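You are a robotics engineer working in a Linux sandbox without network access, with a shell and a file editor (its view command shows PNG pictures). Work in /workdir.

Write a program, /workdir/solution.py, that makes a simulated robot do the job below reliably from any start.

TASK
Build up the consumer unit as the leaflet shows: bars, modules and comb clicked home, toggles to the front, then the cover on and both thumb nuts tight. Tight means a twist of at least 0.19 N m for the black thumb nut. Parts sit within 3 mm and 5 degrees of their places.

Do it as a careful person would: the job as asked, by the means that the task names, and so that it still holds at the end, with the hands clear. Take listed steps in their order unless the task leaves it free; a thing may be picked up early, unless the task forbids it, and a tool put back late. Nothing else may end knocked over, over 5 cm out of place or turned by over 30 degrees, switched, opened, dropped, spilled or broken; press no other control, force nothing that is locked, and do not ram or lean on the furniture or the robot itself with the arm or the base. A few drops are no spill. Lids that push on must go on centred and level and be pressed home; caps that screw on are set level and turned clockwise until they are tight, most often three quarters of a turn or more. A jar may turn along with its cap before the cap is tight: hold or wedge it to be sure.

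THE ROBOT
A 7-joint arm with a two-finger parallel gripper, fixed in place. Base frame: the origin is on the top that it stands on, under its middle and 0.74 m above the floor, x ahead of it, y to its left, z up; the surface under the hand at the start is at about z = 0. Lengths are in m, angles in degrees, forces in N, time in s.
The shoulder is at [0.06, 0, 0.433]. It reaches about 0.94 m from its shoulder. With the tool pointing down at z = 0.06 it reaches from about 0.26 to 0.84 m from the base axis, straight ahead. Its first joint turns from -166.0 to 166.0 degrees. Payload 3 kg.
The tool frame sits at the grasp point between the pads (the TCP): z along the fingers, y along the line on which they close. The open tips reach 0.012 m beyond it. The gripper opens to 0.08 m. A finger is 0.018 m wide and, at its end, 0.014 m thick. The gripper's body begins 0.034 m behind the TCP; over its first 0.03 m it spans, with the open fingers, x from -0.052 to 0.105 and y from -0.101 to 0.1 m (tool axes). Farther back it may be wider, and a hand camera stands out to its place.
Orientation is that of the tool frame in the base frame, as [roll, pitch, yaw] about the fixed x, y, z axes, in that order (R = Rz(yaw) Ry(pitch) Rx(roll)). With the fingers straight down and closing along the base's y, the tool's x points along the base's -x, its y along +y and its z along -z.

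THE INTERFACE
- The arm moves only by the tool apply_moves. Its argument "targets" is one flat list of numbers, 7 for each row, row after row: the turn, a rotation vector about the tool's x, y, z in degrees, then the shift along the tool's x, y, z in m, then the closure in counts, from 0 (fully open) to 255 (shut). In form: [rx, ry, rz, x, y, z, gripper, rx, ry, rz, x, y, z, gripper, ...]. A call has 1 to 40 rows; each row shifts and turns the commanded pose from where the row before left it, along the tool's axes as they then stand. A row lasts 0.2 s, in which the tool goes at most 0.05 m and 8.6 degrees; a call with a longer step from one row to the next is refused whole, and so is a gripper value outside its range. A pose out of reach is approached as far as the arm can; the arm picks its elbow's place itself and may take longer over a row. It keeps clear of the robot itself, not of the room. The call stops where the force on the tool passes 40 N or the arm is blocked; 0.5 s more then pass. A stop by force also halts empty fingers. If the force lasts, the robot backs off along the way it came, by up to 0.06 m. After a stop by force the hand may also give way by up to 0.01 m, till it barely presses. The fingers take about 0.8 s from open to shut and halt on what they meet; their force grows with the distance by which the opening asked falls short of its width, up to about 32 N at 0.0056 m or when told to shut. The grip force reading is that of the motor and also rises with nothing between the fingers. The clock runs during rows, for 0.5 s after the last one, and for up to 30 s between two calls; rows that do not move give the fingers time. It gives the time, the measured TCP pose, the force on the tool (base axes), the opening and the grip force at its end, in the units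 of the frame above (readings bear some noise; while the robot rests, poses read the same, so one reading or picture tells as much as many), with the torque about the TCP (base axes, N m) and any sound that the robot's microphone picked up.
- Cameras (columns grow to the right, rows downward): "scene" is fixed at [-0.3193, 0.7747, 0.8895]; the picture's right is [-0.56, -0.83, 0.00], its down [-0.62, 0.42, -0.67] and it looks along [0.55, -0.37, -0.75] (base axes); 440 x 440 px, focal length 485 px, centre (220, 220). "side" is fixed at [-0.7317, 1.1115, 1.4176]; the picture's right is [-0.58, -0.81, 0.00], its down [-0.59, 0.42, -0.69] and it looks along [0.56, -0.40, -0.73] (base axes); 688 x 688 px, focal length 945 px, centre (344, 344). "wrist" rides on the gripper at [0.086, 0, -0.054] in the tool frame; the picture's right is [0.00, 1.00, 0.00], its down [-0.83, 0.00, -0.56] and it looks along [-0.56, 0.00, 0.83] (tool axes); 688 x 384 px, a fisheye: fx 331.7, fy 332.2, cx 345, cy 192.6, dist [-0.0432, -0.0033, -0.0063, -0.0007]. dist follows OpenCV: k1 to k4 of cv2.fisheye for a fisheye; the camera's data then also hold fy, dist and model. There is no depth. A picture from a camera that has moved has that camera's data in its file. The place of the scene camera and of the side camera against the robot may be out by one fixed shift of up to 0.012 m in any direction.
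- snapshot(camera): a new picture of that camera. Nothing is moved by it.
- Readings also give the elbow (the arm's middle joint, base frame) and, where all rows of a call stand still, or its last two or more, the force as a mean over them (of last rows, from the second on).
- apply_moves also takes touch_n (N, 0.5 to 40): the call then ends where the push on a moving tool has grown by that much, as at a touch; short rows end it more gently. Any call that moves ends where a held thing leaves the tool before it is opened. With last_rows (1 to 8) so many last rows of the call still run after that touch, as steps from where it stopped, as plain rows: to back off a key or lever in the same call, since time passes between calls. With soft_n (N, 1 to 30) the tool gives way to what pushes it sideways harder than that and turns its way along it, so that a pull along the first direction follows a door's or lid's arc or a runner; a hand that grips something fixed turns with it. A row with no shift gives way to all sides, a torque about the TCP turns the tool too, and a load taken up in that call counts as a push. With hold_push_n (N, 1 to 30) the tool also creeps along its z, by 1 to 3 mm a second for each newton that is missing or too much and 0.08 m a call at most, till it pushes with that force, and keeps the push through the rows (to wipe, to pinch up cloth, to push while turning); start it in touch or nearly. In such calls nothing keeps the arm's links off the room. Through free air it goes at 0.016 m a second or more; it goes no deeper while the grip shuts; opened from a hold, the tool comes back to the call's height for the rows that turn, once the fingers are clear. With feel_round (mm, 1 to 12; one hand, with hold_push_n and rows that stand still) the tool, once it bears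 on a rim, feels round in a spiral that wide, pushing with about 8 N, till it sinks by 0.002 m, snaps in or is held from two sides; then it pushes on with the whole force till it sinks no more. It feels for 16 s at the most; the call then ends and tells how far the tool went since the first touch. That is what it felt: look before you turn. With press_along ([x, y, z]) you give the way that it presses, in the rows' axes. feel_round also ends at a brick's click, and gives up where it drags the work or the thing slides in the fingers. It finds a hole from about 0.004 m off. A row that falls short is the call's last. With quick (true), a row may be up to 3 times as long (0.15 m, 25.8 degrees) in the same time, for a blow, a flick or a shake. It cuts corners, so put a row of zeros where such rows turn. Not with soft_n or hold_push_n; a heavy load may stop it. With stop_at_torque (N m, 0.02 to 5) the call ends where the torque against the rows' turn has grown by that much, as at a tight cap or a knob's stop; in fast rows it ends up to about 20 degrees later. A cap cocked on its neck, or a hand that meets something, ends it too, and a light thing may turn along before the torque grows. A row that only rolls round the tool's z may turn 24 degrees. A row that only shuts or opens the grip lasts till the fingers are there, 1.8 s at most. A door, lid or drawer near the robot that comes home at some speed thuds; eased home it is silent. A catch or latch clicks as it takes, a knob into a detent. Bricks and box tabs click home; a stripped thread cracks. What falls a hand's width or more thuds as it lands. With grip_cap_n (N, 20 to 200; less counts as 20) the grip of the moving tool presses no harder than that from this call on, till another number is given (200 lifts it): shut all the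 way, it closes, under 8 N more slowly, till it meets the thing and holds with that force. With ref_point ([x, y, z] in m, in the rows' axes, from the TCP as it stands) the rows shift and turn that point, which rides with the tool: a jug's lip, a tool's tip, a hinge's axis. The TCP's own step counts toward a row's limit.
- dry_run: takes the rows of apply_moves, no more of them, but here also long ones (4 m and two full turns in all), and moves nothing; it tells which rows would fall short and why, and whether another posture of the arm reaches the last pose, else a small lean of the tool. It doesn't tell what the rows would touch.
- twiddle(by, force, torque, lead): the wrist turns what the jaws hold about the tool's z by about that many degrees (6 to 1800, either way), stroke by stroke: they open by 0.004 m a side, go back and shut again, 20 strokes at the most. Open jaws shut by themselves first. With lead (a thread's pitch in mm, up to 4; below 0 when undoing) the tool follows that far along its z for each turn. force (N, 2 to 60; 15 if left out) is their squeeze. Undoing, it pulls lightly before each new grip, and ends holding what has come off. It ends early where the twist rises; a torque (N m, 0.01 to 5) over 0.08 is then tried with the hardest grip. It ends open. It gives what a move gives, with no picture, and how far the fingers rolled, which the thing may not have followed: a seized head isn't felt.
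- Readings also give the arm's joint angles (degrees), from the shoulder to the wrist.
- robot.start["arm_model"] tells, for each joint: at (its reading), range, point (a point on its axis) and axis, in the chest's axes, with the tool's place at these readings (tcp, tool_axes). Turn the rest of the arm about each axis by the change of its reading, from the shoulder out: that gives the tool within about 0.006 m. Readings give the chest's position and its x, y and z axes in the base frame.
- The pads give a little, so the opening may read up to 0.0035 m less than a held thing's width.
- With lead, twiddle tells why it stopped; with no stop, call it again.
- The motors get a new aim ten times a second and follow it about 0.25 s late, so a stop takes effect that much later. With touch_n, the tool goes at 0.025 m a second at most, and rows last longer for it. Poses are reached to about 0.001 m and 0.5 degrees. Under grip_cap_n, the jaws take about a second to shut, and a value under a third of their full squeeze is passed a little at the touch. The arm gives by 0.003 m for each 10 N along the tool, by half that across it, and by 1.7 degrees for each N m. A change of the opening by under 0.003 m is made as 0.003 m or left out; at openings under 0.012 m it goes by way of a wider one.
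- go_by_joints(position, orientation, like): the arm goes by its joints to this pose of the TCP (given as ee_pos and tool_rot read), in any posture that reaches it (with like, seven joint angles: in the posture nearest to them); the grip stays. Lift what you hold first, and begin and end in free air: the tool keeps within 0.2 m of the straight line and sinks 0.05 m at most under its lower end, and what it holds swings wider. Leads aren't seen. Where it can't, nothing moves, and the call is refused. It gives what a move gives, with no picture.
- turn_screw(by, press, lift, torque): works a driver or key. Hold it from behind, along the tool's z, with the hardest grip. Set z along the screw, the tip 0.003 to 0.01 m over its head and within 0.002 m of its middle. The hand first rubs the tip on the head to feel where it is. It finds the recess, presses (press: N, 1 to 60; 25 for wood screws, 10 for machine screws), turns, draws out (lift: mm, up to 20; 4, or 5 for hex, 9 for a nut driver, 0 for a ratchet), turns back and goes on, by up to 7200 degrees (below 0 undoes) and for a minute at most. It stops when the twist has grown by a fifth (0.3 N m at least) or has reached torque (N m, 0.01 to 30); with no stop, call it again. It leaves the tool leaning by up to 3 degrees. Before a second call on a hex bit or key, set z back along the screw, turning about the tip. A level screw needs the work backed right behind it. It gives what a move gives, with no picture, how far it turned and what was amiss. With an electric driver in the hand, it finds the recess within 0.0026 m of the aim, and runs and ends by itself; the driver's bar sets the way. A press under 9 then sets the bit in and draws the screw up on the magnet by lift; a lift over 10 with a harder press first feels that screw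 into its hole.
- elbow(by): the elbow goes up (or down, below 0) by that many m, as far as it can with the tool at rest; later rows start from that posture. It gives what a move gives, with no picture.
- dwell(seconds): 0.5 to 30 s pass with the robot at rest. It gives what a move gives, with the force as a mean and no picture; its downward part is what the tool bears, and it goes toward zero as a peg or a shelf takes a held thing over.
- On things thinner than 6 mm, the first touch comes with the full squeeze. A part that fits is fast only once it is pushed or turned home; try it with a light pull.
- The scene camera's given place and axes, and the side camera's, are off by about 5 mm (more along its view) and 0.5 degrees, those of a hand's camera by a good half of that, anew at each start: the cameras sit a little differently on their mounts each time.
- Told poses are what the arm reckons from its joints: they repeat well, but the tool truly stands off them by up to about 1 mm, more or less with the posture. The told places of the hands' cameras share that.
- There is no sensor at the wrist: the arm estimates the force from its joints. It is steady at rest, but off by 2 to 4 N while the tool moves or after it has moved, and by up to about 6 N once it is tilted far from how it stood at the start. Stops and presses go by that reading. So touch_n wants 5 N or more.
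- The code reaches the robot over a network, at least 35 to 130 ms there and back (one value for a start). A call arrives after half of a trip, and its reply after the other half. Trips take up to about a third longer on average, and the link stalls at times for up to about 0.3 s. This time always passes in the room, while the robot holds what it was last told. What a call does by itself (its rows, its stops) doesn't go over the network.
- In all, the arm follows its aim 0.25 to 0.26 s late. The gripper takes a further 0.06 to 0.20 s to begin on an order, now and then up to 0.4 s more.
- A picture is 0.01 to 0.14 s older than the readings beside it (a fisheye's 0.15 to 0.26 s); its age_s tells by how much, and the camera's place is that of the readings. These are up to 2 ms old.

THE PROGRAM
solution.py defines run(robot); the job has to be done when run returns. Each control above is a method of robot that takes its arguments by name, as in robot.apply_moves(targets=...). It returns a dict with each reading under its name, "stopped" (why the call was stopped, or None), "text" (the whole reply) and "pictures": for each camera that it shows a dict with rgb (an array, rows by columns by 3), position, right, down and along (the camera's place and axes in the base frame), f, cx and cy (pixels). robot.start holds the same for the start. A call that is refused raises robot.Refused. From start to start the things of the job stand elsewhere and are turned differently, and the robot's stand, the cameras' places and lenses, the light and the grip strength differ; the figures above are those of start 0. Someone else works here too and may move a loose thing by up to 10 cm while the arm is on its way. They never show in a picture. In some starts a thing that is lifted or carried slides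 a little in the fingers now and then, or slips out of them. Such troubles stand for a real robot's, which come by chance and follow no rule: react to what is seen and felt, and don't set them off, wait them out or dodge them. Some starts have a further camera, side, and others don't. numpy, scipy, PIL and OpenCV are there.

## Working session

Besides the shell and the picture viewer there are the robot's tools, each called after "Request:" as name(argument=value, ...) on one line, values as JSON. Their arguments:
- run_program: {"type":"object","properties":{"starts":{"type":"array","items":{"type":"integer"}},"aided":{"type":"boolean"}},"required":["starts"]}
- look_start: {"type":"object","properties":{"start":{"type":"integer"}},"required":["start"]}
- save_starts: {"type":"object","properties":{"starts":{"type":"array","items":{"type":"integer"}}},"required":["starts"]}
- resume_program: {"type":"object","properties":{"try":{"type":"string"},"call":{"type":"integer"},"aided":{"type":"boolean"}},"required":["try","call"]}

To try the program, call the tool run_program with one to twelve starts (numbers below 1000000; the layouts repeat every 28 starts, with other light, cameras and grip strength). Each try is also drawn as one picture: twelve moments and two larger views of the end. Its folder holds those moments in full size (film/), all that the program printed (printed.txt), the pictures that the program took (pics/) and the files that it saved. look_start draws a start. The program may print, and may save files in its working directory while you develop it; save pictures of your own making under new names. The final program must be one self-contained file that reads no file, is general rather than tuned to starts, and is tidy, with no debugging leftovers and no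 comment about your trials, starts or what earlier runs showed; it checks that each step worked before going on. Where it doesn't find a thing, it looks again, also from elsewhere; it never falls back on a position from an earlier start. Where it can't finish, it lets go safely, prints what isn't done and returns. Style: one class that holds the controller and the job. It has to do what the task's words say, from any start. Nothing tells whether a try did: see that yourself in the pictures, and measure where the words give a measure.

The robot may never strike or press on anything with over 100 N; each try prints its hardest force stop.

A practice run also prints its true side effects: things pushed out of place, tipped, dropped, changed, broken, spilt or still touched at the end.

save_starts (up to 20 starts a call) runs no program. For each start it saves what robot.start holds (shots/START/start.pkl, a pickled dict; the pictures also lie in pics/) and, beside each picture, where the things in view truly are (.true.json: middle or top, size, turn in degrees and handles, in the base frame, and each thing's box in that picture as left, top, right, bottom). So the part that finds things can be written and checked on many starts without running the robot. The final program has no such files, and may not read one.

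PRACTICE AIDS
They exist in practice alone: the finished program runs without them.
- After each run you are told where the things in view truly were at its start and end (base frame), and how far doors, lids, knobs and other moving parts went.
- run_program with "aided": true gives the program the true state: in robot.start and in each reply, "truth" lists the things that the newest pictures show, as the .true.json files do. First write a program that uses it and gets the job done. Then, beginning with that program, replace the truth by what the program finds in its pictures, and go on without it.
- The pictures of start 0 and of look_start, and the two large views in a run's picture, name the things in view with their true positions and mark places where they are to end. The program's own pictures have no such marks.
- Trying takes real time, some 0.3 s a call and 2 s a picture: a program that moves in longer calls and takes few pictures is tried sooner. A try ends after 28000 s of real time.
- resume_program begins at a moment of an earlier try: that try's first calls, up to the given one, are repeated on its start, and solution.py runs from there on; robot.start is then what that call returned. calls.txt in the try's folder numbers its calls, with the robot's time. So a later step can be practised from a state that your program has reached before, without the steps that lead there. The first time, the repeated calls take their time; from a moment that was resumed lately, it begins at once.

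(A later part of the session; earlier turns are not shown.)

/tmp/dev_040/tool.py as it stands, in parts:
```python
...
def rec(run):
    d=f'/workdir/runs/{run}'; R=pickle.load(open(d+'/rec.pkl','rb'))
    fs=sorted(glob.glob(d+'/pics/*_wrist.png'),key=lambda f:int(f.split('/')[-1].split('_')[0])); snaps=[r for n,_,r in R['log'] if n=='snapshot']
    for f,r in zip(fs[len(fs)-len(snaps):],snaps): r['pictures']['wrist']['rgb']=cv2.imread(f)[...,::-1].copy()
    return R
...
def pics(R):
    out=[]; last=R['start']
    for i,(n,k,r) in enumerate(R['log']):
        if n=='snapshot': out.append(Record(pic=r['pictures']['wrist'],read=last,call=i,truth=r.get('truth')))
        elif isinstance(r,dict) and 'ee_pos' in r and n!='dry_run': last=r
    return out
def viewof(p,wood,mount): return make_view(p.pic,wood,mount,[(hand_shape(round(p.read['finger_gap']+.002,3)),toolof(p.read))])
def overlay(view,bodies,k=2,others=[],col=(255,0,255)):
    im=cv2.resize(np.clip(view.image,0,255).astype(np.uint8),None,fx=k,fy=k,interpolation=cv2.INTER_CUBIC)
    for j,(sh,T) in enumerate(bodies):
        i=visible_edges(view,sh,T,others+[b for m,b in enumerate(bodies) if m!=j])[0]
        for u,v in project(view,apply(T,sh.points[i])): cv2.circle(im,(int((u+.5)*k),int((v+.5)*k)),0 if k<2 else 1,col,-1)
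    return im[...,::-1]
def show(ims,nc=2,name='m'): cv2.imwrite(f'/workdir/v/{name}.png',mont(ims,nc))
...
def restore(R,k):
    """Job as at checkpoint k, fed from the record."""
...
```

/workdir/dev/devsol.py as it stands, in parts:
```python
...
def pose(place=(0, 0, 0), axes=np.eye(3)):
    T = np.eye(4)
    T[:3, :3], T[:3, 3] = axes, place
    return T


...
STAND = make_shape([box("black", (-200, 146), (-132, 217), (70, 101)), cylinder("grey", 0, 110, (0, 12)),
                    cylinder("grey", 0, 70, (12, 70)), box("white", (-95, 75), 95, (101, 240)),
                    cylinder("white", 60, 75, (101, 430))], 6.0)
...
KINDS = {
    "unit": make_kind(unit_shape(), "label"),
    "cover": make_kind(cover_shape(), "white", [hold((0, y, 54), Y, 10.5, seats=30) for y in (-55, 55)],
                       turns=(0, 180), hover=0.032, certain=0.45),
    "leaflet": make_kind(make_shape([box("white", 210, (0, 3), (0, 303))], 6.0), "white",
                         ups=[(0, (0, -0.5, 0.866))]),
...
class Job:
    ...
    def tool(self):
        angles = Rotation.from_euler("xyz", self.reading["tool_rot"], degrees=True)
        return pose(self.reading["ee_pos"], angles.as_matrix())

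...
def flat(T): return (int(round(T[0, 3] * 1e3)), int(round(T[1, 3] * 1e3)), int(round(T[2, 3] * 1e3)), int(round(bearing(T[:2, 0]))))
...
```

```bash
cd /workdir && for r in 049_start13375 049_start20011; do echo "=== $r"; awk "/== \('cover'/{f=1} f" runs/$r/notes.txt | grep -v "pic \|in hand\|error \[\|  unit \[" | cut -c1-210 | head -32; done; grep -n -B12 -A3 "103 mm" runs/049_start20011/notes.txt | grep -v "pic " | cut -c1-220; sed -n 1,92p dev/p4_kinds.py; sed -n 100,124p dev/p4_kinds.py;  sed -n 176,200p dev/p1_geo.py; sed -n 80,140p dev/p3_path.py
```

```text
=== 049_start13375
== ('cover', (0, 0, 30.5)) 0 620.7 [58.0, 17.5, -0.3, 161.5, 22.2, 1.3, 33.2]
   call 363 cpu 98
  plan thumb nut -0.27 [ 0.41 10.28  0.01 79.72  0.    0.  ] 0.041 seat [ 0.  0. 20.] [ 0.  0. 20.]
   dry: would fall short: row 5, 7 (row 5: the arm would meet the robot's body; short by 0.006 m and 0.0 degrees; another posture of the arm reaches the last pose)
   dry: would fall short: row 5, 7 (row 5: the arm would meet the robot's body; short by 0.008 m and 0.0 degrees; another posture of the arm reaches the last pose)
  plan thumb nut 6.87 [  0.13  36.17   0.02 -36.17  29.51  40.37] 0.041 (130, 360, 0, 92) [29.64 -4.61  3.  ] [29.64 -4.61  3.  ]
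   dry: would fall short: row 5, 7 (row 5: the arm would meet the robot's body; short by 0.006 m and 0.0 degrees; another posture of the arm reaches the last pose)
   dry: would fall short: row 5, 7 (row 5: the arm would meet the robot's body; short by 0.008 m and 0.0 degrees; another posture of the arm reaches the last pose)
  plan thumb nut 6.87 [  0.13  36.17   0.02 -36.17  29.51  40.37] 0.041 (130, 360, 0, 92) [29.64 -4.61  3.  ] [29.64 -4.61  3.  ]
  search thumb nut [(0.36, (102, 101, 0, -126), 0, 0), (0.3, (102, 32, 0, -23), 0, 0), (0.26, (158, 75, 0, -100), 0, 0)]
SETBACK the hand cannot get at the thumb nut
== ('cover', (0, 0, 30.5)) 1 638.9 [38.7, 24.1, -15.9, 155.0, 28.6, 54.5, -6.7]
   call 376 cpu 113
  search cover [(0.8, (338, -102, 0, 9), 0, 0), (0.73, (338, -102, 0, 9), 0, 3), (0.72, (338, -102, 0, -171), 0, 3)]
  plan cover -0.34 [  0.33 -28.66   0.06  37.37  -0.     0.  ] 0.027 seat [ 0.  0. 20.] [ 0.  0. 20.]
  plan thumb nut -0.27 [ 0.41 10.28  0.01 79.72  0.    0.  ] 0.041 seat [ 0.  0. 20.] [ 0.  0. 20.]
  plan cover -0.34 [  0.33 -28.66   0.06  37.37  -0.     0.  ] 0.027 seat [ 0.  0. 20.] [ 0.  0. 20.]
  search cover [(0.8, (338, -102, 0, 9), 0, 0), (0.8, (338, -102, 0, 9), 0, 0), (0.73, (338, -102, 0, 9), 0, 3)]
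  plan cover -1.34 [  0.33 -28.64   0.06  37.34   0.    -0.  ] 0.027 seat [ 0.  0. 20.] [ 0.  0. 20.]
   lowered [-0.1  -0.84  0.21 -0.21  0.05 -0.05] [0.6, 0.0, -1.0] None
   lowered [-0.2  -0.74  0.2  -0.01  0.15 -0.05] [-0.4, 0.4, -1.9] None
   seated [-0.57 -0.76  0.46  0.21  0.02 -0.04] 0.84
== ('thumb nut', (-150, 0, 74.8)) 0 764.2 [27.5, 20.2, 11.6, 147.1, -18.8, 14.1, -35.1]
   call 424 cpu 163
  plan thumb nut -0.27 [ 0.41 10.28  0.01 79.72  0.    0.  ] 0.041 seat [ 0.  0. 20.] [ 0.  0. 20.]
  search thumb nut [(0.58, (459, 72, 0, 9), 0, 0), (0.05, (394, 121, 0, 30), 0, 0), (0.04, (416, 106, 0, -96), 0, 0)]
  plan thumb nut -1.27 [ 0.41 10.27  0.01 79.73  0.    0.  ] 0.041 seat [ 0.  0. 20.] [ 0.  0. 20.]
   lowered [ 0.27 -0.24 12.74 -0.04  0.33 -0.42] [-0.3, -0.1, -0.4] None
   stopped: stopped in row 6: it sank and bears again, or is held from two sides; the commanded pose is now the measured o [-1.1, 0.9, 1.1]
   felt [-2.99 -3.05  6.15  0.26  1.23  0.98] stopped in row 6: it sank and bears again, or is held from two sides; the commanded pose is now the measured one [-1.1, 0.9, 1.1]
   rolled 142.60433770960105 [  -3.14   -3.29    5.65    1.05    0.72 -141.52] None [-1.5, 1.6, 4.1]
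   twiddle None 900.0 [-2.97 -2.48 19.11] [-91.13  -0.51  -0.29] 0.0393 [69.5, 34.1, -7.4, 131.2, 13.9, 15.2, 81.3]
=== 049_start20011
== ('cover', (0, 0, 30.5)) 0 839.3 [60.6, 17.8, -2.0, 161.1, 24.9, 1.7, 31.9]
   call 414 cpu 220
  plan thumb nut -0.27 [ 0.41 10.39  0.01 79.61  0.   -0.  ] 0.041 seat [ 0.  0. 20.] [ 0.  0. 20.]
   dry: would fall short: row 12 (row 12: the arm would meet the robot's body; short by 0.014 m and 0.0 degrees; another posture of the arm reaches the last pose)
   dry: would fall short: row 12 (row 12: the arm would meet the robot's body; short by 0.015 m and 0.0 degrees; another posture of the arm reaches the last pose)
   dry: would fall short: row 12 (row 12: the arm would meet the robot's body; short by 0.014 m and 0.0 degrees; another posture of the arm reaches the last pose)
   dry: would fall short: row 12 (row 12: the arm would meet the robot's body; short by 0.015 m and 0.0 degrees; another posture of the arm reaches the last pose)
  plan thumb nut 6.68 [  0.13  36.37   0.02 -36.37  29.65  40.26] 0.041 (130, 360, 0, 92) [ 0.  0. 20.] [ 0.  0. 20.]
  plan thumb nut 6.68 [  0.13  36.37   0.02 -36.37  29.65  40.26] 0.041 (130, 360, 0, 92) [ 0.  0. 20.] [ 0.  0. 20.]
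  search thumb nut [(0.36, (159, 76, 0, -6), 0, 0), (0.35, (159, 76, 0, -135), 0, 0), (0.19, (118, 33, 0, -175), 0, 0)]
   dry: would fall short: row 4 (row 4: the arm would meet the robot's body; short by 0.004 m and 0.0 degrees; another posture of the arm reaches the last pose)
  plan thumb nut 5.76 [  0.13  36.34   0.02 -36.34  29.63  40.28] 0.041 (130, 360, 0, 92) [29.66 -4.52  3.  ] [29.66 -4.52  3.  ]
  search thumb nut [(0.34, (159, 76, 0, 105), 0, 0), (0.34, (104, 45, 0, 169), 0, 0), (0.32, (104, 113, 0, -21), 0, 0)]
  plan thumb nut 5.75 [  0.13  36.39   0.02 -36.39  29.66  40.25] 0.041 (130, 360, 0, 92) [ 0.  0. 20.] [ 0.  0. 20.]
  search thumb nut [(0.46, (159, 76, 0, -5), 0, 0), (0.19, (217, 52, 0, -129), 0, 0), (0.16, (119, 38, 0, -6), 0, 0)]
  plan thumb nut 5.75 [  0.13  36.4    0.02 -36.4   29.67  40.24] 0.041 (130, 360, 0, 92) [ 0.  0. 20.] [ 0.  0. 20.]
   stopped: ["row 1 (row 1: the arm would meet the robot's body; short by 0.004 m and 0.0 degrees)"] [-1.4, 3.5, 0.5]
SETBACK the hand stopped 103 mm and 1 degrees short
== ('cover', (0, 0, 30.5)) 1 874.3 [36.7, 40.0, -7.6, 157.2, 45.4, 39.5, -20.9]
   call 439 cpu 235
  search unit [(0.46, (325, 295, 0, -88), 0, 0), (0.18, (327, 255, 0, -88), 0, 0), (0.07, (405, 353, 0, -16), 0, 0)]
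  search thumb nut [(0.59, (130, 360, 0, 95), 0, 0), (0.56, (130, 360, 16, 26), 180, 2), (0.51, (130, 360, 18, 22), 176, 3)]
  search cover [(0.65, (340, -102, 0, -171), 0, 0), (0.51, (340, -101, -1, -171), 0, 3), (0.22, (324, 1, 0, 9), 0, 0)]
  plan thumb nut -0.27 [ 0.41 10.39  0.01 79.61  0.   -0.  ] 0.041 seat [ 0.  0. 20.] [ 0.  0. 20.]
  plan thumb nut -0.35 [ 0.37 78.94  0.01 41.06 -0.   -0.  ] 0.041 seat [ 0.  0. 20.] [ 0.  0. 20.]
  plan cover -0.34 [  0.33 -28.45   0.06  37.26   0.    -0.  ] 0.027 seat [ 0.  0. 20.] [ 0.  0. 20.]
  search cover [(0.66, (340, -102, 0, 9), 0, 0), (0.53, (340, -102, 0, -171), 0, 3), (0.53, (340, -102, 0, 9), 0, 3)]
  plan cover -1.34 [  0.33 -28.47   0.06  37.25   0.    -0.  ] 0.027 seat [ 0.  0. 20.] [ 0.  0. 20.]
   lowered [-0.3  -0.44  0.56  0.03  0.03 -0.16] [-2.9, 0.8, -0.7] None
   lowered [ 0.3  -0.36  0.55  0.13  0.03 -0.16] [-1.8, -0.8, 1.0] None
   seated [-0.6  -0.31  0.9  -0.14  0.1  -0.13] 0.75
== ('thumb nut', (-150, 0, 74.8)) 0 1034.4 [38.5, 19.7, 3.5, 147.7, -3.8, 12.6, -46.4]
322-  plan thumb nut 6.68 [  0.13  36.37   0.02 -36.37  29.65  40.26] 0.041 (130, 360, 0, 92) [ 0.  0. 20.] [ 0.  0. 20.]
324-  search thumb nut [(0.36, (159, 76, 0, -6), 0, 0), (0.35, (159, 76, 0, -135), 0, 0), (0.19, (118, 33, 0, -175), 0, 0)]
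325-   dry: would fall short: row 4 (row 4: the arm would meet the robot's body; short by 0.004 m and 0.0 degrees; another posture of the arm reaches the last pose)
326-  plan thumb nut 5.76 [  0.13  36.34   0.02 -36.34  29.63  40.28] 0.041 (130, 360, 0, 92) [29.66 -4.52  3.  ] [29.66 -4.52  3.  ]
328-  search thumb nut [(0.34, (159, 76, 0, 105), 0, 0), (0.34, (104, 45, 0, 169), 0, 0), (0.32, (104, 113, 0, -21), 0, 0)]
329-  plan thumb nut 5.75 [  0.13  36.39   0.02 -36.39  29.66  40.25] 0.041 (130, 360, 0, 92) [ 0.  0. 20.] [ 0.  0. 20.]
331-  search thumb nut [(0.46, (159, 76, 0, -5), 0, 0), (0.19, (217, 52, 0, -129), 0, 0), (0.16, (119, 38, 0, -6), 0, 0)]
332-  plan thumb nut 5.75 [  0.13  36.4    0.02 -36.4   29.67  40.24] 0.041 (130, 360, 0, 92) [ 0.  0. 20.] [ 0.  0. 20.]
333-   stopped: ["row 1 (row 1: the arm would meet the robot's body; short by 0.004 m and 0.0 degrees)"] [-1.4, 3.5, 0.5]
334:SETBACK the hand stopped 103 mm and 1 degrees short
335-== ('cover', (0, 0, 30.5)) 1 874.3 [36.7, 40.0, -7.6, 157.2, 45.4, 39.5, -20.9]
336-   call 439 cpu 235
# ---------------------------------------------------------------- the parts and the leaflet's steps

def hold(point, axis, width, seats=-1, cost=0.0, spare=0.002):
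    """Tool poses in a part's frame, with the pads on a point (mm) and the tool leaning round the axis.

    Up to a lean of seats degrees, the part can be fitted with that grip.  The pads still hold it with
    their lower edge as much as spare above the point."""
    grips = []
    for side, lean in product((1, -1), range(-180, 180, 5)):
        y, z = side * axis, turn(lean, axis) @ (Y if axis[2] else -UP)
        grips.append(Record(T=pose(np.divide(point, 1000) - 0.005 * z, np.c_[np.cross(y, z), y, z]),
                            width=width / 1000, seats=abs(lean) <= seats, cost=cost, spare=spare))
    return grips


def make_kind(shape, key, holds=(), ups=((0, UP),), turns=(0,), heading=180, hover=0.012, play=0.0005, certain=0.3):
    """A kind of thing.

    key: the paint by which it is spotted.  ups: how it can rest, each with the number of regrips
    that stand it up.  turns: the turns that leave it looking the same.  heading: the hand's best
    heading in the unit.  hover: the height at which it is lined up.  play: how closely.
    certain: a merit of a sighting that no look-alike reaches.
    """
    return Record(shape=shape, key=PAINT[key], grips=sum(holds, []), turns=turns, heading=heading,
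                  hover=hover, play=play, certain=certain, round=len(turns) > 2,
                  rests=[Record(rank=rank, T=resting_pose(shape, up), exits=None) for rank, up in ups])


def grips_at(kind, T):
    """The grips on a thing at T, as (grip, tool pose, rise); the pads may sit higher than their point."""
    for grip in kind.grips:
        tool = T @ grip.T
        if can_grip(tool):
            least = max(0, 0.002 - lowest(hand_shape(0.04), tool))
            for rise in np.arange(least, np.abs(tool[2, :3]) @ [0.009, 0, 0.007] + grip.spare, 0.004):
                yield grip, shifted(tool, rise * UP), rise


def fits_round(kind, tool, gap):
    """Whether the hand, at a pose in a thing's frame, stays clear of that thing."""
    return clearance(hand_shape(round(gap, 3)), tool, [(kind.shape, np.eye(4))], 0.002) > 0.0018


def rests_for(kind, tool, width, clear=0.001):
    """How a gripped thing can be put down with the hand so clear of the table: (rest, pose, tilt), the best first.

    A round thing may be let go a little tilted."""
    hand = hand_shape(round(width + 0.012, 3))
    spin = pose(axes=turn(kind.round * (90 - bearing(tool[:3, 1]))))
    for rest in kind.rests:
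        level = rest.T @ spin
        for tilt in (0, 8, -8, 16, -16) if kind.round else (0,):
            T = pose(axes=turn(tilt, (level @ tool)[:3, 1])) @ level if tilt else level
            if can_grip(T @ tool) and lowest(hand, T @ tool) - lowest(kind.shape, T) > clear:
                yield rest, shifted(T, -lowest(kind.shape, T) * UP), abs(tilt)
                break


def exits(kind, rest):
    """The grips, as (tool pose, width), that fit an upright thing or turn a fallen one toward upright."""
    if rest.exits is None:
        found = {}
        for grip, T, _ in grips_at(kind, rest.T):
            tool = inv(rest.T) @ T
            after = (other.rank for other, _, _ in rests_for(kind, tool, grip.width))
            if (next(after, 9) < rest.rank if rest.rank else grip.seats) and fits_round(kind, tool, grip.width + 0.016):
                found.setdefault(id(grip), (T, grip.width))
        rest.exits = list(found.values())
    return rest.exits


def module_kind(paint, half=8.6):
    holds = [hold((0, 0, 55), Y, 44.4, seats=0), hold((0, 0, 59), Y, 44.4, cost=0.3, spare=0),
             hold((0, 0, 55), X, 2 * half, cost=0.5)]
    holds += [hold((0, y, 25), X, 2 * half, cost=1.0) for y in (-28, 0, 28)]
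    holds += [hold((0, 7, 35.2), UP, 60.3, cost=0.5), hold((0, 32, 22.8), UP, 45.5, cost=0.5),
              hold((0, -32, 10.6), UP, 21.2, cost=1.0)]
    ups = [(0, UP), (1, X), (1, -X), (1, -Y), (2, (0, 0.92, -0.39)), (2, (0, -0.73, -0.69)),
           (2, -UP if paint == "grey" else (0, -0.27, -0.96))]
    return make_kind(module_shape(paint, half), paint, holds, ups, hover=0.015, play=0.0007,
                     certain=0.6 if paint == "grey" else 0.42)


def bar_kind(paint):
    holds = [hold((0, 0, 11), Y, 13.6, seats=0)]
    holds += [hold((x, 0, 13.5), Y, 13.6, cost=0.5, spare=-0.001) for x in (-32, 32)]
    holds += [hold((x, 0, 12.8), UP, 25.7, cost=0.5, spare=-0.001) for x in (-32, 0, 32)]
    holds += [hold((x, 0, 27), Y, 7.8, cost=1.5, spare=-0.006) for x in (-30, 0, 30)]
    return make_kind(bar_shape(paint), paint, holds, ups=[(0, UP), (1, X), (1, -X), (2, Y), (2, -Y)],
                     turns=(0, 180), hover=0.011)


    "main isolator": module_kind("red", 18.6),
    "blue breaker": module_kind("blue"),
    "yellow breaker": module_kind("yellow"),
    "green breaker": module_kind("green"),
    "trip module": module_kind("black", 18.6),
    "blank module": module_kind("grey"),
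    "neutral bar": bar_kind("blue"),
    "earth bar": bar_kind("green"),
    "comb": make_kind(comb_shape(), "orange",
                      [hold((0, 0, 35), X, 29.6, seats=0), hold((0, 0, 39), X, 29.6, cost=0.7, spare=-0.002),
                       hold((0, 0, 32), Y, 11.8, cost=0.3), hold((0, 0, 20), UP, 40, cost=0.5),
                       hold((-50, 0, 11), UP, 22, cost=0.7), hold((50, 0, 11), UP, 22, cost=0.7)],
                      ups=[(0, UP), (1, Y), (1, (0, -0.74, 0.67)), (2, (0, -0.82, -0.57))],
                      heading=90, hover=0.011),
    "thumb nut": make_kind(nut_shape(), "black",
                           [hold((0, 0, 9), turn(a) @ X, 25, seats=0) for a in range(0, 180, 15)]
                           + [hold((0, 0, 8), UP, 16, cost=1.0, spare=0)],
                           ups=[(0, UP), (1, X), (1, -X), (2, -UP)], turns=range(0, 360, 15), hover=0.02),
}

# Each part with its place in the unit (mm): x to the right, y to the back.
STEPS = [("neutral bar", (-60, 60, 30.5)), ("earth bar", (60, 60, 30.5)),
         ("main isolator", (-90, 0, 25)), ("trip module", (-50, 0, 25)),
         ("blue breaker", (-20, 0, 25)), ("blue breaker", (0, 0, 25)), ("yellow breaker", (20, 0, 25)),
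         ("green breaker", (40, 0, 25)), ("yellow breaker", (60, 0, 25)), ("green breaker", (80, 0, 25)),
@lru_cache(maxsize=None)
def hand_shape(gap):
    """The gripper, its cameras and the wrist in the tool frame, at an opening in m."""
    g = gap * 500
    solids = [box("white", 21, 101, (-50, -34)), box("white", 30, 101, (-102, -50)),
              box("black", (-52, -20), 16, (-72, -34)), box("black", (68, 106), 17, (-82, -42)),
              box("black", (30, 75), 7, (-105, -68)), box("white", 48, 48, (-270, -102))]
    for s in (-1, 1):
        solids += [box("black", 9, (s * g, s * (g + 14)), (-7, 12)),
                   box("white", 10, (s * g, s * (g + 20)), (-16, -7)),
                   box("white", 11, (s * g, s * (g + 27)), (-34, -16))]
    return make_shape(solids, 8.0)


SHOULDER = np.array([0.06, 0.0, 0.433])
WRIST_RADIUS = 0.14
FARTHEST = 0.92
STAND = make_shape([box("black", (-200, 146), (-132, 217), (70, 101)), cylinder("grey", 0, 110, (0, 12)),
                    cylinder("grey", 0, 70, (12, 70)), box("white", (-95, 75), 95, (101, 240)),
                    cylinder("white", 60, 75, (101, 430))], 6.0)
LEAFLET_FOOT = make_shape([box("white", 210, (0, 191), (-2, 1)), box("white", 130, (120, 186), (0, 20))], 6.0)


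def pieces(sequence, size):
    return [sequence[i:i + size] for i in range(0, len(sequence), size)]


def within_reach(T, spare_turn=0, spare_stretch=0.0):
    return (0.19 + spare_stretch < stretch(T) < 0.715 - spare_stretch
            and -115 + spare_turn < to_polar(T)[3] < 205 - spare_turn)


def can_grip(T):
    """Whether the fingers point downward enough and close along the table."""
    return abs(T[2, 1]) < 0.65 and T[2, 2] < -0.35


def room(load, T, bodies, limit=0.02, table=True):
    """Least distance from what the tool carries at T to the bodies and the table, up to the limit."""
    return min(clearance(shape, T @ H, bodies, min(limit, lowest(shape, T @ H)) if table else limit)
               for shape, H in load)


def lifted(load, T, height):
    """The pose, raised till what the tool carries is that high over the table."""
    return shifted(T, UP * max(0, height - min(lowest(shape, T @ H) for shape, H in load)))


def alike_poses(A, B, distance, angle):
    return (np.array(difference(A, B)) < (distance, angle)).all()


def alike(thing, A, B, distance, angle):
    return any(alike_poses(A @ pose(axes=turn(a)), B, distance, angle + 8 * thing.kind.round)
               for a in thing.kind.turns)
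```

```bash
cd /workdir && awk "/== \('thumb nut', \(150/{f=1} f" runs/049_start13375/notes.txt | grep -v "in hand\|error \[\|  unit \[\|search unit\|call " | cut -c1-170 | head -36; grep -n -B3 "0.36, (102, 101" runs/049_start13375/notes.txt | cut -c1-100; cat dev/p2b_find.py; grep -n "def hide" -A22 dev/p2*.py | head -40
```

```text
== ('thumb nut', (150, 0, 74.8)) 0 983.8 [27.5, 30.3, 28.1, 131.7, -34.1, 24.9, -51.4]
SETBACK the hand cannot get at the thumb nut
== ('thumb nut', (150, 0, 74.8)) 1 983.8 [27.5, 30.3, 28.1, 131.7, -34.1, 24.9, -51.4]
   [pic 96 ]
   [pic 97 ]
   [pic 98 ]
  search thumb nut [(0.45, (158, 74, 0, -60), 0, 0), (0.44, (158, 74, 0, 180), 0, 0), (0.41, (160, 77, 2, -88), 12, 3)]
SETBACK the hand cannot get at the thumb nut
== ('thumb nut', (150, 0, 74.8)) 2 1016.8 [80.8, -20.3, -18.5, 159.2, -10.0, 40.8, -162.5]
   [pic 99 ]
   [pic 100 ]
   [pic 101 ]
  search thumb nut [(0.55, (158, 75, 0, 7), 0, 0), (0.49, (158, 74, 0, -2), 2, 3), (0.47, (155, 76, 20, 90), 164, 3)]
SETBACK the hand cannot get at the thumb nut
== ('thumb nut', (150, 0, 74.8)) 3 1067.4 [38.5, -19.4, -5.4, 159.3, -3.3, 40.3, -167.5]
   [pic 102 ]
   [pic 103 ]
   [pic 104 ]
  search thumb nut [(0.49, (158, 75, 0, -12), 0, 0), (0.45, (169, 73, 13, 3), 90, 1), (0.44, (159, 76, 1, -18), 9, 3)]
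SETBACK the hand cannot get at the thumb nut
== ('thumb nut', (150, 0, 74.8)) 4 1127.8 [46.1, -20.0, -13.5, 159.4, -7.2, 40.3, -164.6]
   [pic 105 ]
   [pic 106 ]
   [pic 107 ]
  search thumb nut [(0.52, (158, 75, 0, 6), 0, 0), (0.46, (152, 69, 13, 46), 90, 1), (0.45, (150, 78, 13, 170), 90, 1)]
SETBACK the hand cannot get at the thumb nut
== ('thumb nut', (150, 0, 74.8)) 5 1188.2 [50.7, -20.5, -18.7, 159.4, -9.6, 40.3, -163.1]
   [pic 108 ]
   [pic 109 ]
   [pic 110 ]
  search thumb nut [(0.5, (158, 75, 0, -39), 0, 0), (0.45, (150, 78, 13, 162), 90, 1), (0.44, (151, 82, 13, -77), 90, 1)]
SETBACK the hand cannot get at the thumb nut
== ('thumb nut', (150, 0, 74.8)) 6 1249.3 [48.9, -20.4, -16.6, 159.6, -8.9, 40.2, -163.6]
   [pic 111 ]
   [pic 112 ]
   [pic 113 ]
298-   dry: would fall short: row 5, 7 (row 5: the arm would meet the robot's body; short by 0.008 m
299-  plan thumb nut 6.87 [  0.13  36.17   0.02 -36.17  29.51  40.37] 0.041 (130, 360, 0, 92) [29.64
300-   [pic 78 ]
301:  search thumb nut [(0.36, (102, 101, 0, -126), 0, 0), (0.3, (102, 32, 0, -23), 0, 0), (0.26, (1
# ---------------------------------------------------------------- finding things by colour

EYES = np.array([turn(137.5 * i) @ turn(np.degrees(np.arccos(1 - i / 110)), Y) @ UP for i in range(220)])
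COLOURS = 64 ** 3


def any_of(table, *paints):
    return table[[PAINT[name] for name in paints]].max(0)


def agreement_table():
    """How surely each colour (6 bits a channel) shows each paint.

    Column 0 is for hidden pixels, and the second half for pixels that a known thing accounts for.
    """
    rgb = np.indices((64, 64, 64), np.float32).reshape(3, -1).T * 4 + 2
    total, seen = rgb.sum(1), colour_features(rgb)
    table = np.zeros((len(PAINTS), 2 * COLOURS), np.float32)
    fresh, known = table[:, :COLOURS], table[:, COLOURS:]
    for likelihood, (name, colour) in zip(fresh, PAINTS.items()):
        hue = colour_features(np.outer(total / sum(colour), colour))[:, 1:]
        size, way, off = norm(hue, axis=1), direction(hue + 1e-6), seen[:, 1:] - hue
        along, across = 0.018 + 2.5 / total + 0.2 * size, 0.015 + 2 / total + 0.09 * size
        shade = np.log(total / sum(colour))
        shade /= np.where(shade > 0, *((0.35, 0.9) if name == "wood" else (0.4, 0.65)))
        errors = (off * way).sum(1) / along, off * way[:, ::-1] @ [1, -1] / across, shade
        likelihood[:] = np.exp(-sum(error ** 2 for error in errors) / 2) / (along * across)
    wood = fresh[PAINT["wood"]].copy()
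    like_wood = any_of(fresh, "grey", "black", "yellow", "orange")
    for i, name in enumerate(PAINTS):
        fresh[i] /= fresh[i] + (like_wood if name == "wood" else wood) + 8
    fresh[PAINT["brass"]] = np.maximum(0.9 * any_of(fresh, "brass", "yellow", "label"),
                                       0.4 * any_of(fresh, "wood", "board", "grey", "black"))
    fresh[:, 0] = 0
    known[:] = 0.3 * fresh
    known[PAINT["wood"]] = 1
    return table


AGREEMENT = agreement_table()
VIVID = any_of(AGREEMENT, "red", "blue", "yellow", "green", "orange") > 0.6


def table_colour(pictures):
    """The commonest hue in the middle of the pictures, at its usual brightness."""
    rgb = np.vstack([p["rgb"][:260:4, 90:-90:4].reshape(-1, 3) for p in pictures]) + 1.0
    rgb = rgb[(rgb[:, 0] > 1.08 * rgb[:, 2]) & (rgb.sum(1) > 120)]
    hue = colour_features(rgb)[:, 1:]
    mode = np.median(hue, 0)
    for _ in range(8):
        near = norm(hue - mode, axis=1) < 0.05
        mode = hue[near].mean(0)
    return np.median(rgb[near], 0)


def make_view(picture, wood, mount, hand):
    """A picture, balanced so that the table has its known colour, with its camera."""
    image = cv2.GaussianBlur(picture["rgb"].astype(np.float32), (0, 0), 0.6) * np.float32(PAINTS["wood"] / wood)
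    rgb = image[::4, ::4].reshape(-1, 3)
    on_table = norm((colour_features(rgb) - PAINT_FEATURES[PAINT["wood"]])[:, 1:], axis=1) < 0.04
    if on_table.mean() > 0.03:
        image *= np.clip(sum(PAINTS["wood"]) / np.percentile(rgb[on_table].sum(1), 60), 0.6, 1.6)
    left, _, right = np.linalg.svd(np.array([picture["right"], picture["down"], picture["along"]]).T)
    told = pose(picture["position"], left @ right)
    view = Record(image=image, told=told, T=told @ mount, hand=hand, masks={},
                  focal=np.array([picture["f"], picture["fy"]]), centre=np.array([picture["cx"], picture["cy"]]),
                  lens=np.r_[picture["dist"][::-1], 1])
    height, width = image.shape[:2]
    grid = np.stack(np.meshgrid(np.arange(0.5, width, 2), np.arange(0.5, height, 2)), -1)
    view.rays = (rays_through(view, grid) @ view.T[:3, :3]).reshape(-1, 3)
    view.outside = ~in_picture(view, grid, 1)
    view.colours = np.maximum(np.minimum(image, 255).astype(int) // 4 @ [4096, 64, 1], 1).astype(np.int32)
    return view


def covered(view, bodies):
    """The pixels that these bodies account for."""
    mask, colours = np.zeros(view.outside.shape, np.uint8), view.colours[::2, ::2].ravel()
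    for shape, T in bodies:
        key = id(shape), T.tobytes()
        if key not in view.masks:
            camera = inv(T) @ view.T
            offset, radius = shape.bounds.mean(0) - camera[:3, 3], norm(np.ptp(shape.bounds, axis=0)) / 2
            least = np.sqrt(offset @ offset - radius ** 2) if norm(offset) > radius else -np.inf
            i = np.flatnonzero(view.rays @ (offset @ camera[:3, :3]) > least)
            distance, paint, _ = cast_on_shape(shape, camera[:3, 3], view.rays[i] @ camera[:3, :3].T)
            view.masks[key] = i[(distance < np.inf) & (~VIVID[colours[i]] | (AGREEMENT[paint, colours[i]] > 0.3))]
        mask.flat[view.masks[key]] = 1
    mask = cv2.resize(mask | view.outside, view.colours.shape[::-1], interpolation=cv2.INTER_NEAREST)
    return cv2.dilate(mask, np.ones((3, 3))) > 0


def hide(view, bodies, behind=False):
    """Blanks the hand and these bodies for a search, or marks them as what lies behind the sought thing."""
    view.open = np.where(covered(view, bodies), (view.colours + COLOURS) * behind, view.colours)
    view.open[covered(view, view.hand)] = 0


def open_colours(view, points):
    u, v = np.moveaxis(project(view, points) + 0.5, -1, 0).astype(int)
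    return view.open[np.clip(v, 0, len(view.open) - 1), np.clip(u, 0, view.open.shape[1] - 1)]


def paint_share(views, paint, points):
    """How much of the paint the views show at these points."""
    hits, seen = 0.0, 1.0
    for view in views:
        colour, weight = open_colours(view, points), 1 / ((points - view.T[:3, 3]) ** 2).sum(-1)
        hits, seen = hits + weight * AGREEMENT[paint, colour], seen + weight * (colour > 0)
    return hits / seen


def resting_pose(shape, up):
    """The shape on the table with this direction of its own upward, its middle over the origin."""
    axes = upright(up)
    points = shape.points @ axes.T
    return pose(-np.r_[(points.min(0) + points.max(0))[:2] / 2, points[:, 2].min()], axes)


def make_looks(shape, count=120):
    """For each direction of view: points on a shape and beside it, with their paints."""
    margin, centre = 0.006 + 0.05 * np.ptp(shape.bounds, axis=0).max(), shape.bounds.mean(0)
    aims = np.random.default_rng(0).uniform(shape.bounds[0] - margin, shape.bounds[1] + margin, (900, 3))
    points, paints = [], []
    for eye in centre + 0.45 * EYES:
        rays = direction(aims - eye)
        distance, paint, _ = cast_on_shape(shape, eye, rays)
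        points.append(eye + rays * np.where(distance < np.inf, distance, norm(aims - eye, axis=1))[:, None])
        paints.append(np.where(distance < np.inf, paint, PAINT["wood"]))
    area = np.bincount(np.ravel(paints[:90]), minlength=len(PAINTS)) / np.size(paints[:90])
    share = np.sqrt(area) * (area > 0.003)
    share /= share.sum()
    quota = np.round(count * share).astype(int)
    chosen = np.array([np.concatenate([np.resize(np.flatnonzero(paint == p), n) for p, n in enumerate(quota)])
                       for paint in paints])
    paint = np.repeat(np.arange(len(PAINTS)), quota)
    return Record(points=np.take_along_axis(np.array(points), chosen[..., None], 1), paint=paint, centre=centre,
                  shows=np.take_along_axis(np.array(paints), chosen, 1) == paint, share=share[quota > 0],
                  groups=(paint[:, None] == np.flatnonzero(quota)) / quota[quota > 0])


def colour_scores(looks, axes, places, views, stride=1):
    """How well a shape explains the open pixels in each of these poses (0 to 1)."""
    hits, seen = np.zeros((2, len(places), len(looks.share)))
    centres = places + axes @ looks.centre
    for view in views:
        i = np.flatnonzero(in_picture(view, project(view, centres), -30))
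        toward = np.einsum("nj,njk->nk", view.T[:3, 3] - centres[i], axes[i])
        side = (toward @ EYES.T).argmax(1)
        colour = open_colours(view, looks.points[side, ::stride] @ axes[i].swapaxes(1, 2) + places[i, None])
        weight = stride * looks.shows[side, ::stride] / (toward ** 2).sum(1)[:, None]
        hits[i] += weight * AGREEMENT[looks.paint[::stride], colour] @ looks.groups[::stride]
        seen[i] += weight * (colour > 0) @ looks.groups[::stride]
    return np.exp(np.log((hits + 0.2) / (seen + 1) + 0.03) @ looks.share)


def climb(looks, T, views, step, level):
    """The best score and pose near a given one; a level shape only slides and turns on the table."""
    moves = np.array(list(product((0, -1, 1), repeat=6)))
    moves = moves[~moves[:, 2:5].any(1) if level else np.count_nonzero(moves, 1) <= 3]
    scale = 1.0
    for _ in range(14):
        axes = turn(scale * (6 if level else 10), moves[:, 3:]) @ T[:3, :3]
        places = apply(T, looks.centre) + scale * step * moves[:, :3] - axes @ looks.centre
        scores = colour_scores(looks, axes, places, views)
        best = scores.argmax()
        T, scale = pose(places[best], axes[best]), scale if best else scale / 2
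        if scale < 0.25:
            break
    return scores[best], T


def likely_poses(looks, key, views, region, rest):
    """The best few (score, pose) of a shape in a region, seeded where its key paint shows.

    With a resting pose the shape stands on the table; without one it may lie anyhow and on other things.
    """
    level = rest is not None
    sides = EYES @ rest[2, :3] > 0.8 if level else slice(None)
    keyed = looks.points[sides][looks.shows[sides] & (looks.paint == key)]
    if not len(keyed):
        return []
    spread = apply(rest, keyed)[:, :2].std(0) if level else np.sort(keyed.std(0))[1:]
    step, centre = np.clip(0.7 * spread.min(), 0.005, 0.02), keyed.mean(0)
    heights = [apply(rest, centre)[2]] if level else np.arange(0.01, 0.13, 0.01)
    cells = np.stack(np.meshgrid(*(np.arange(lo, hi, step) for lo, hi in np.transpose(region)), heights), -1)
    shown = paint_share(views, key, cells)
    inner, outer = (cv2.GaussianBlur(shown, (0, 0), k * norm(spread) / step) for k in (0.5, 1.5))
    cells = cells.reshape(-1, 3)[np.argsort((outer - inner).ravel())]
    cells = cells[norm((cells - SHOULDER)[:, :2], axis=1) < FARTHEST][:250]
    if not len(cells):
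        return []
    if level:
        axes = np.repeat(turn(12, np.outer(range(30), UP)) @ rest[:3, :3], len(cells), 0)
        cells = np.tile(cells, (30, 1))
    else:
        axes = Rotation.random(20000, 0).as_matrix()
        cells = cells[(len(cells) * np.linspace(0, 0.99, len(axes)) ** 2).astype(int)]
    places, found = cells - axes @ centre, []
    scores = colour_scores(looks, axes, places, views, 2)
    for elsewhere in [False] * (2 if level else 11) + [True] * 5:
        best = scores.argmax()
        if scores[best]:
            found.append(climb(looks, pose(places[best], axes[best]), views, 0.7 * step, level))
        distance, parallel = norm(cells - cells[best], axis=1), (axes * axes[best]).sum((1, 2)) > 2.6
        scores[distance < 6 * step if elsewhere else (distance < 3 * step) & parallel] = 0
    return sorted(found, key=lambda f: -f[0])


def colour_match(shape, T, views, others):
    """How well the visible pixels of a shape show its paints, and how much of it is visible."""
    aims = apply(T, np.random.default_rng(0).uniform(*shape.bounds, (1500, 3)))
    hits, seen, visible = np.zeros(len(PAINTS)), np.zeros(len(PAINTS)), 0.0
    for view in views:
        eye, pixels = view.T[:3, 3], project(view, aims)
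        rays = direction(aims - eye)
        distance, paint, _ = cast([(shape, T)], eye, rays)
        own = paint != PAINT["wood"]
        shows = own & in_picture(view, pixels) & (cast(others + view.hand, eye, rays)[0] > distance - 0.001)
        u, v = (pixels[shows] + 0.5).astype(int).T
        weight = 1 / distance[shows] ** 2
        hits += np.bincount(paint[shows], weight * AGREEMENT[paint[shows], view.colours[v, u]], len(PAINTS))
        seen += np.bincount(paint[shows], weight, len(PAINTS))
        visible = max(visible, shows.sum() / max(own.sum(), 1))
    if not visible:
        return 0.0, 0.0
    return np.exp(np.average(np.log(hits / (seen + 1e-9) + 0.03), weights=np.sqrt(seen))), visible


def settle(shape, T, views, others, spread, frame=None):
    """Fits the edges, searching as widely as the spread asks.  Gives the pose, its quality and its visible share."""
    centre = middle(shape, T)
    worth = [in_picture(v, project(v, apply(T, shape.points[::7]))).mean() / norm(v.T[:3, 3] - centre) for v in views]
    views = [views[i] for i in np.argsort(worth)[::-1][:4] if worth[i] > 0.3 * max(worth)]
    if not views:
        return T, 0.0, 0.0
    widest = np.clip(max(spread[:3]) / 1000 * views[0].focal[0] / norm(views[0].T[:3, 3] - centre), 2, 9)
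    T, support = fit_edges(shape, T, views, others, spread, np.geomspace(widest, 1, 5), frame)
    match, visible = colour_match(shape, T, views, others)
    return T, np.sqrt(support * match), visible


dev/p2b_find.py:93:def hide(view, bodies, behind=False):
dev/p2b_find.py-94-    """Blanks the hand and these bodies for a search, or marks them as what lies behind the sought thing."""
dev/p2b_find.py-95-    view.open = np.where(covered(view, bodies), (view.colours + COLOURS) * behind, view.colours)
dev/p2b_find.py-96-    view.open[covered(view, view.hand)] = 0
dev/p2b_find.py-97-
dev/p2b_find.py-98-
dev/p2b_find.py-99-def open_colours(view, points):
dev/p2b_find.py-100-    u, v = np.moveaxis(project(view, points) + 0.5, -1, 0).astype(int)
dev/p2b_find.py-101-    return view.open[np.clip(v, 0, len(view.open) - 1), np.clip(u, 0, view.open.shape[1] - 1)]
dev/p2b_find.py-102-
dev/p2b_find.py-103-
dev/p2b_find.py-104-def paint_share(views, paint, points):
dev/p2b_find.py-105-    """How much of the paint the views show at these points."""
dev/p2b_find.py-106-    hits, seen = 0.0, 1.0
dev/p2b_find.py-107-    for view in views:
dev/p2b_find.py-108-        colour, weight = open_colours(view, points), 1 / ((points - view.T[:3, 3]) ** 2).sum(-1)
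dev/p2b_find.py-109-        hits, seen = hits + weight * AGREEMENT[paint, colour], seen + weight * (colour > 0)
dev/p2b_find.py-110-    return hits / seen
dev/p2b_find.py-111-
dev/p2b_find.py-112-
dev/p2b_find.py-113-def resting_pose(shape, up):
dev/p2b_find.py-114-    """The shape on the table with this direction of its own upward, its middle over the origin."""
dev/p2b_find.py-115-    axes = upright(up)
```

```bash
cd /workdir && cat > /tmp/t1.py <<'E'
exec(open('/workdir/dev/tool.py').read())
R=rec('049_start13375'); P=pics(R)
k=[i for i,s in enumerate(R['states']) if s['call']>=363][0]
job=restore(R,k)
print([(t.name,flat(t.T)) for t in job.things])
ims=[]
for n in (77,78):
    v=viewof(P[n],job.wood,job.mount)
    nut=KINDS['thumb nut'].shape
    ims.append(overlay(v,[(nut,pose([.102,.101,0])),(nut,pose([.102,.032,0])),(nut,pose([.158,.075,0])),(STAND,np.eye(4))]))
show(ims,1)
E
python3 /tmp/t1.py
```

```text
[('unit', (324, 295, 0, -88)), ('cover', (339, -102, 0, -171)), ('leaflet', (521, 334, 2, -80)), ('thumb nut', (459, 72, 0, 0)), ('thumb nut', (158, 75, 0, 0))]
```

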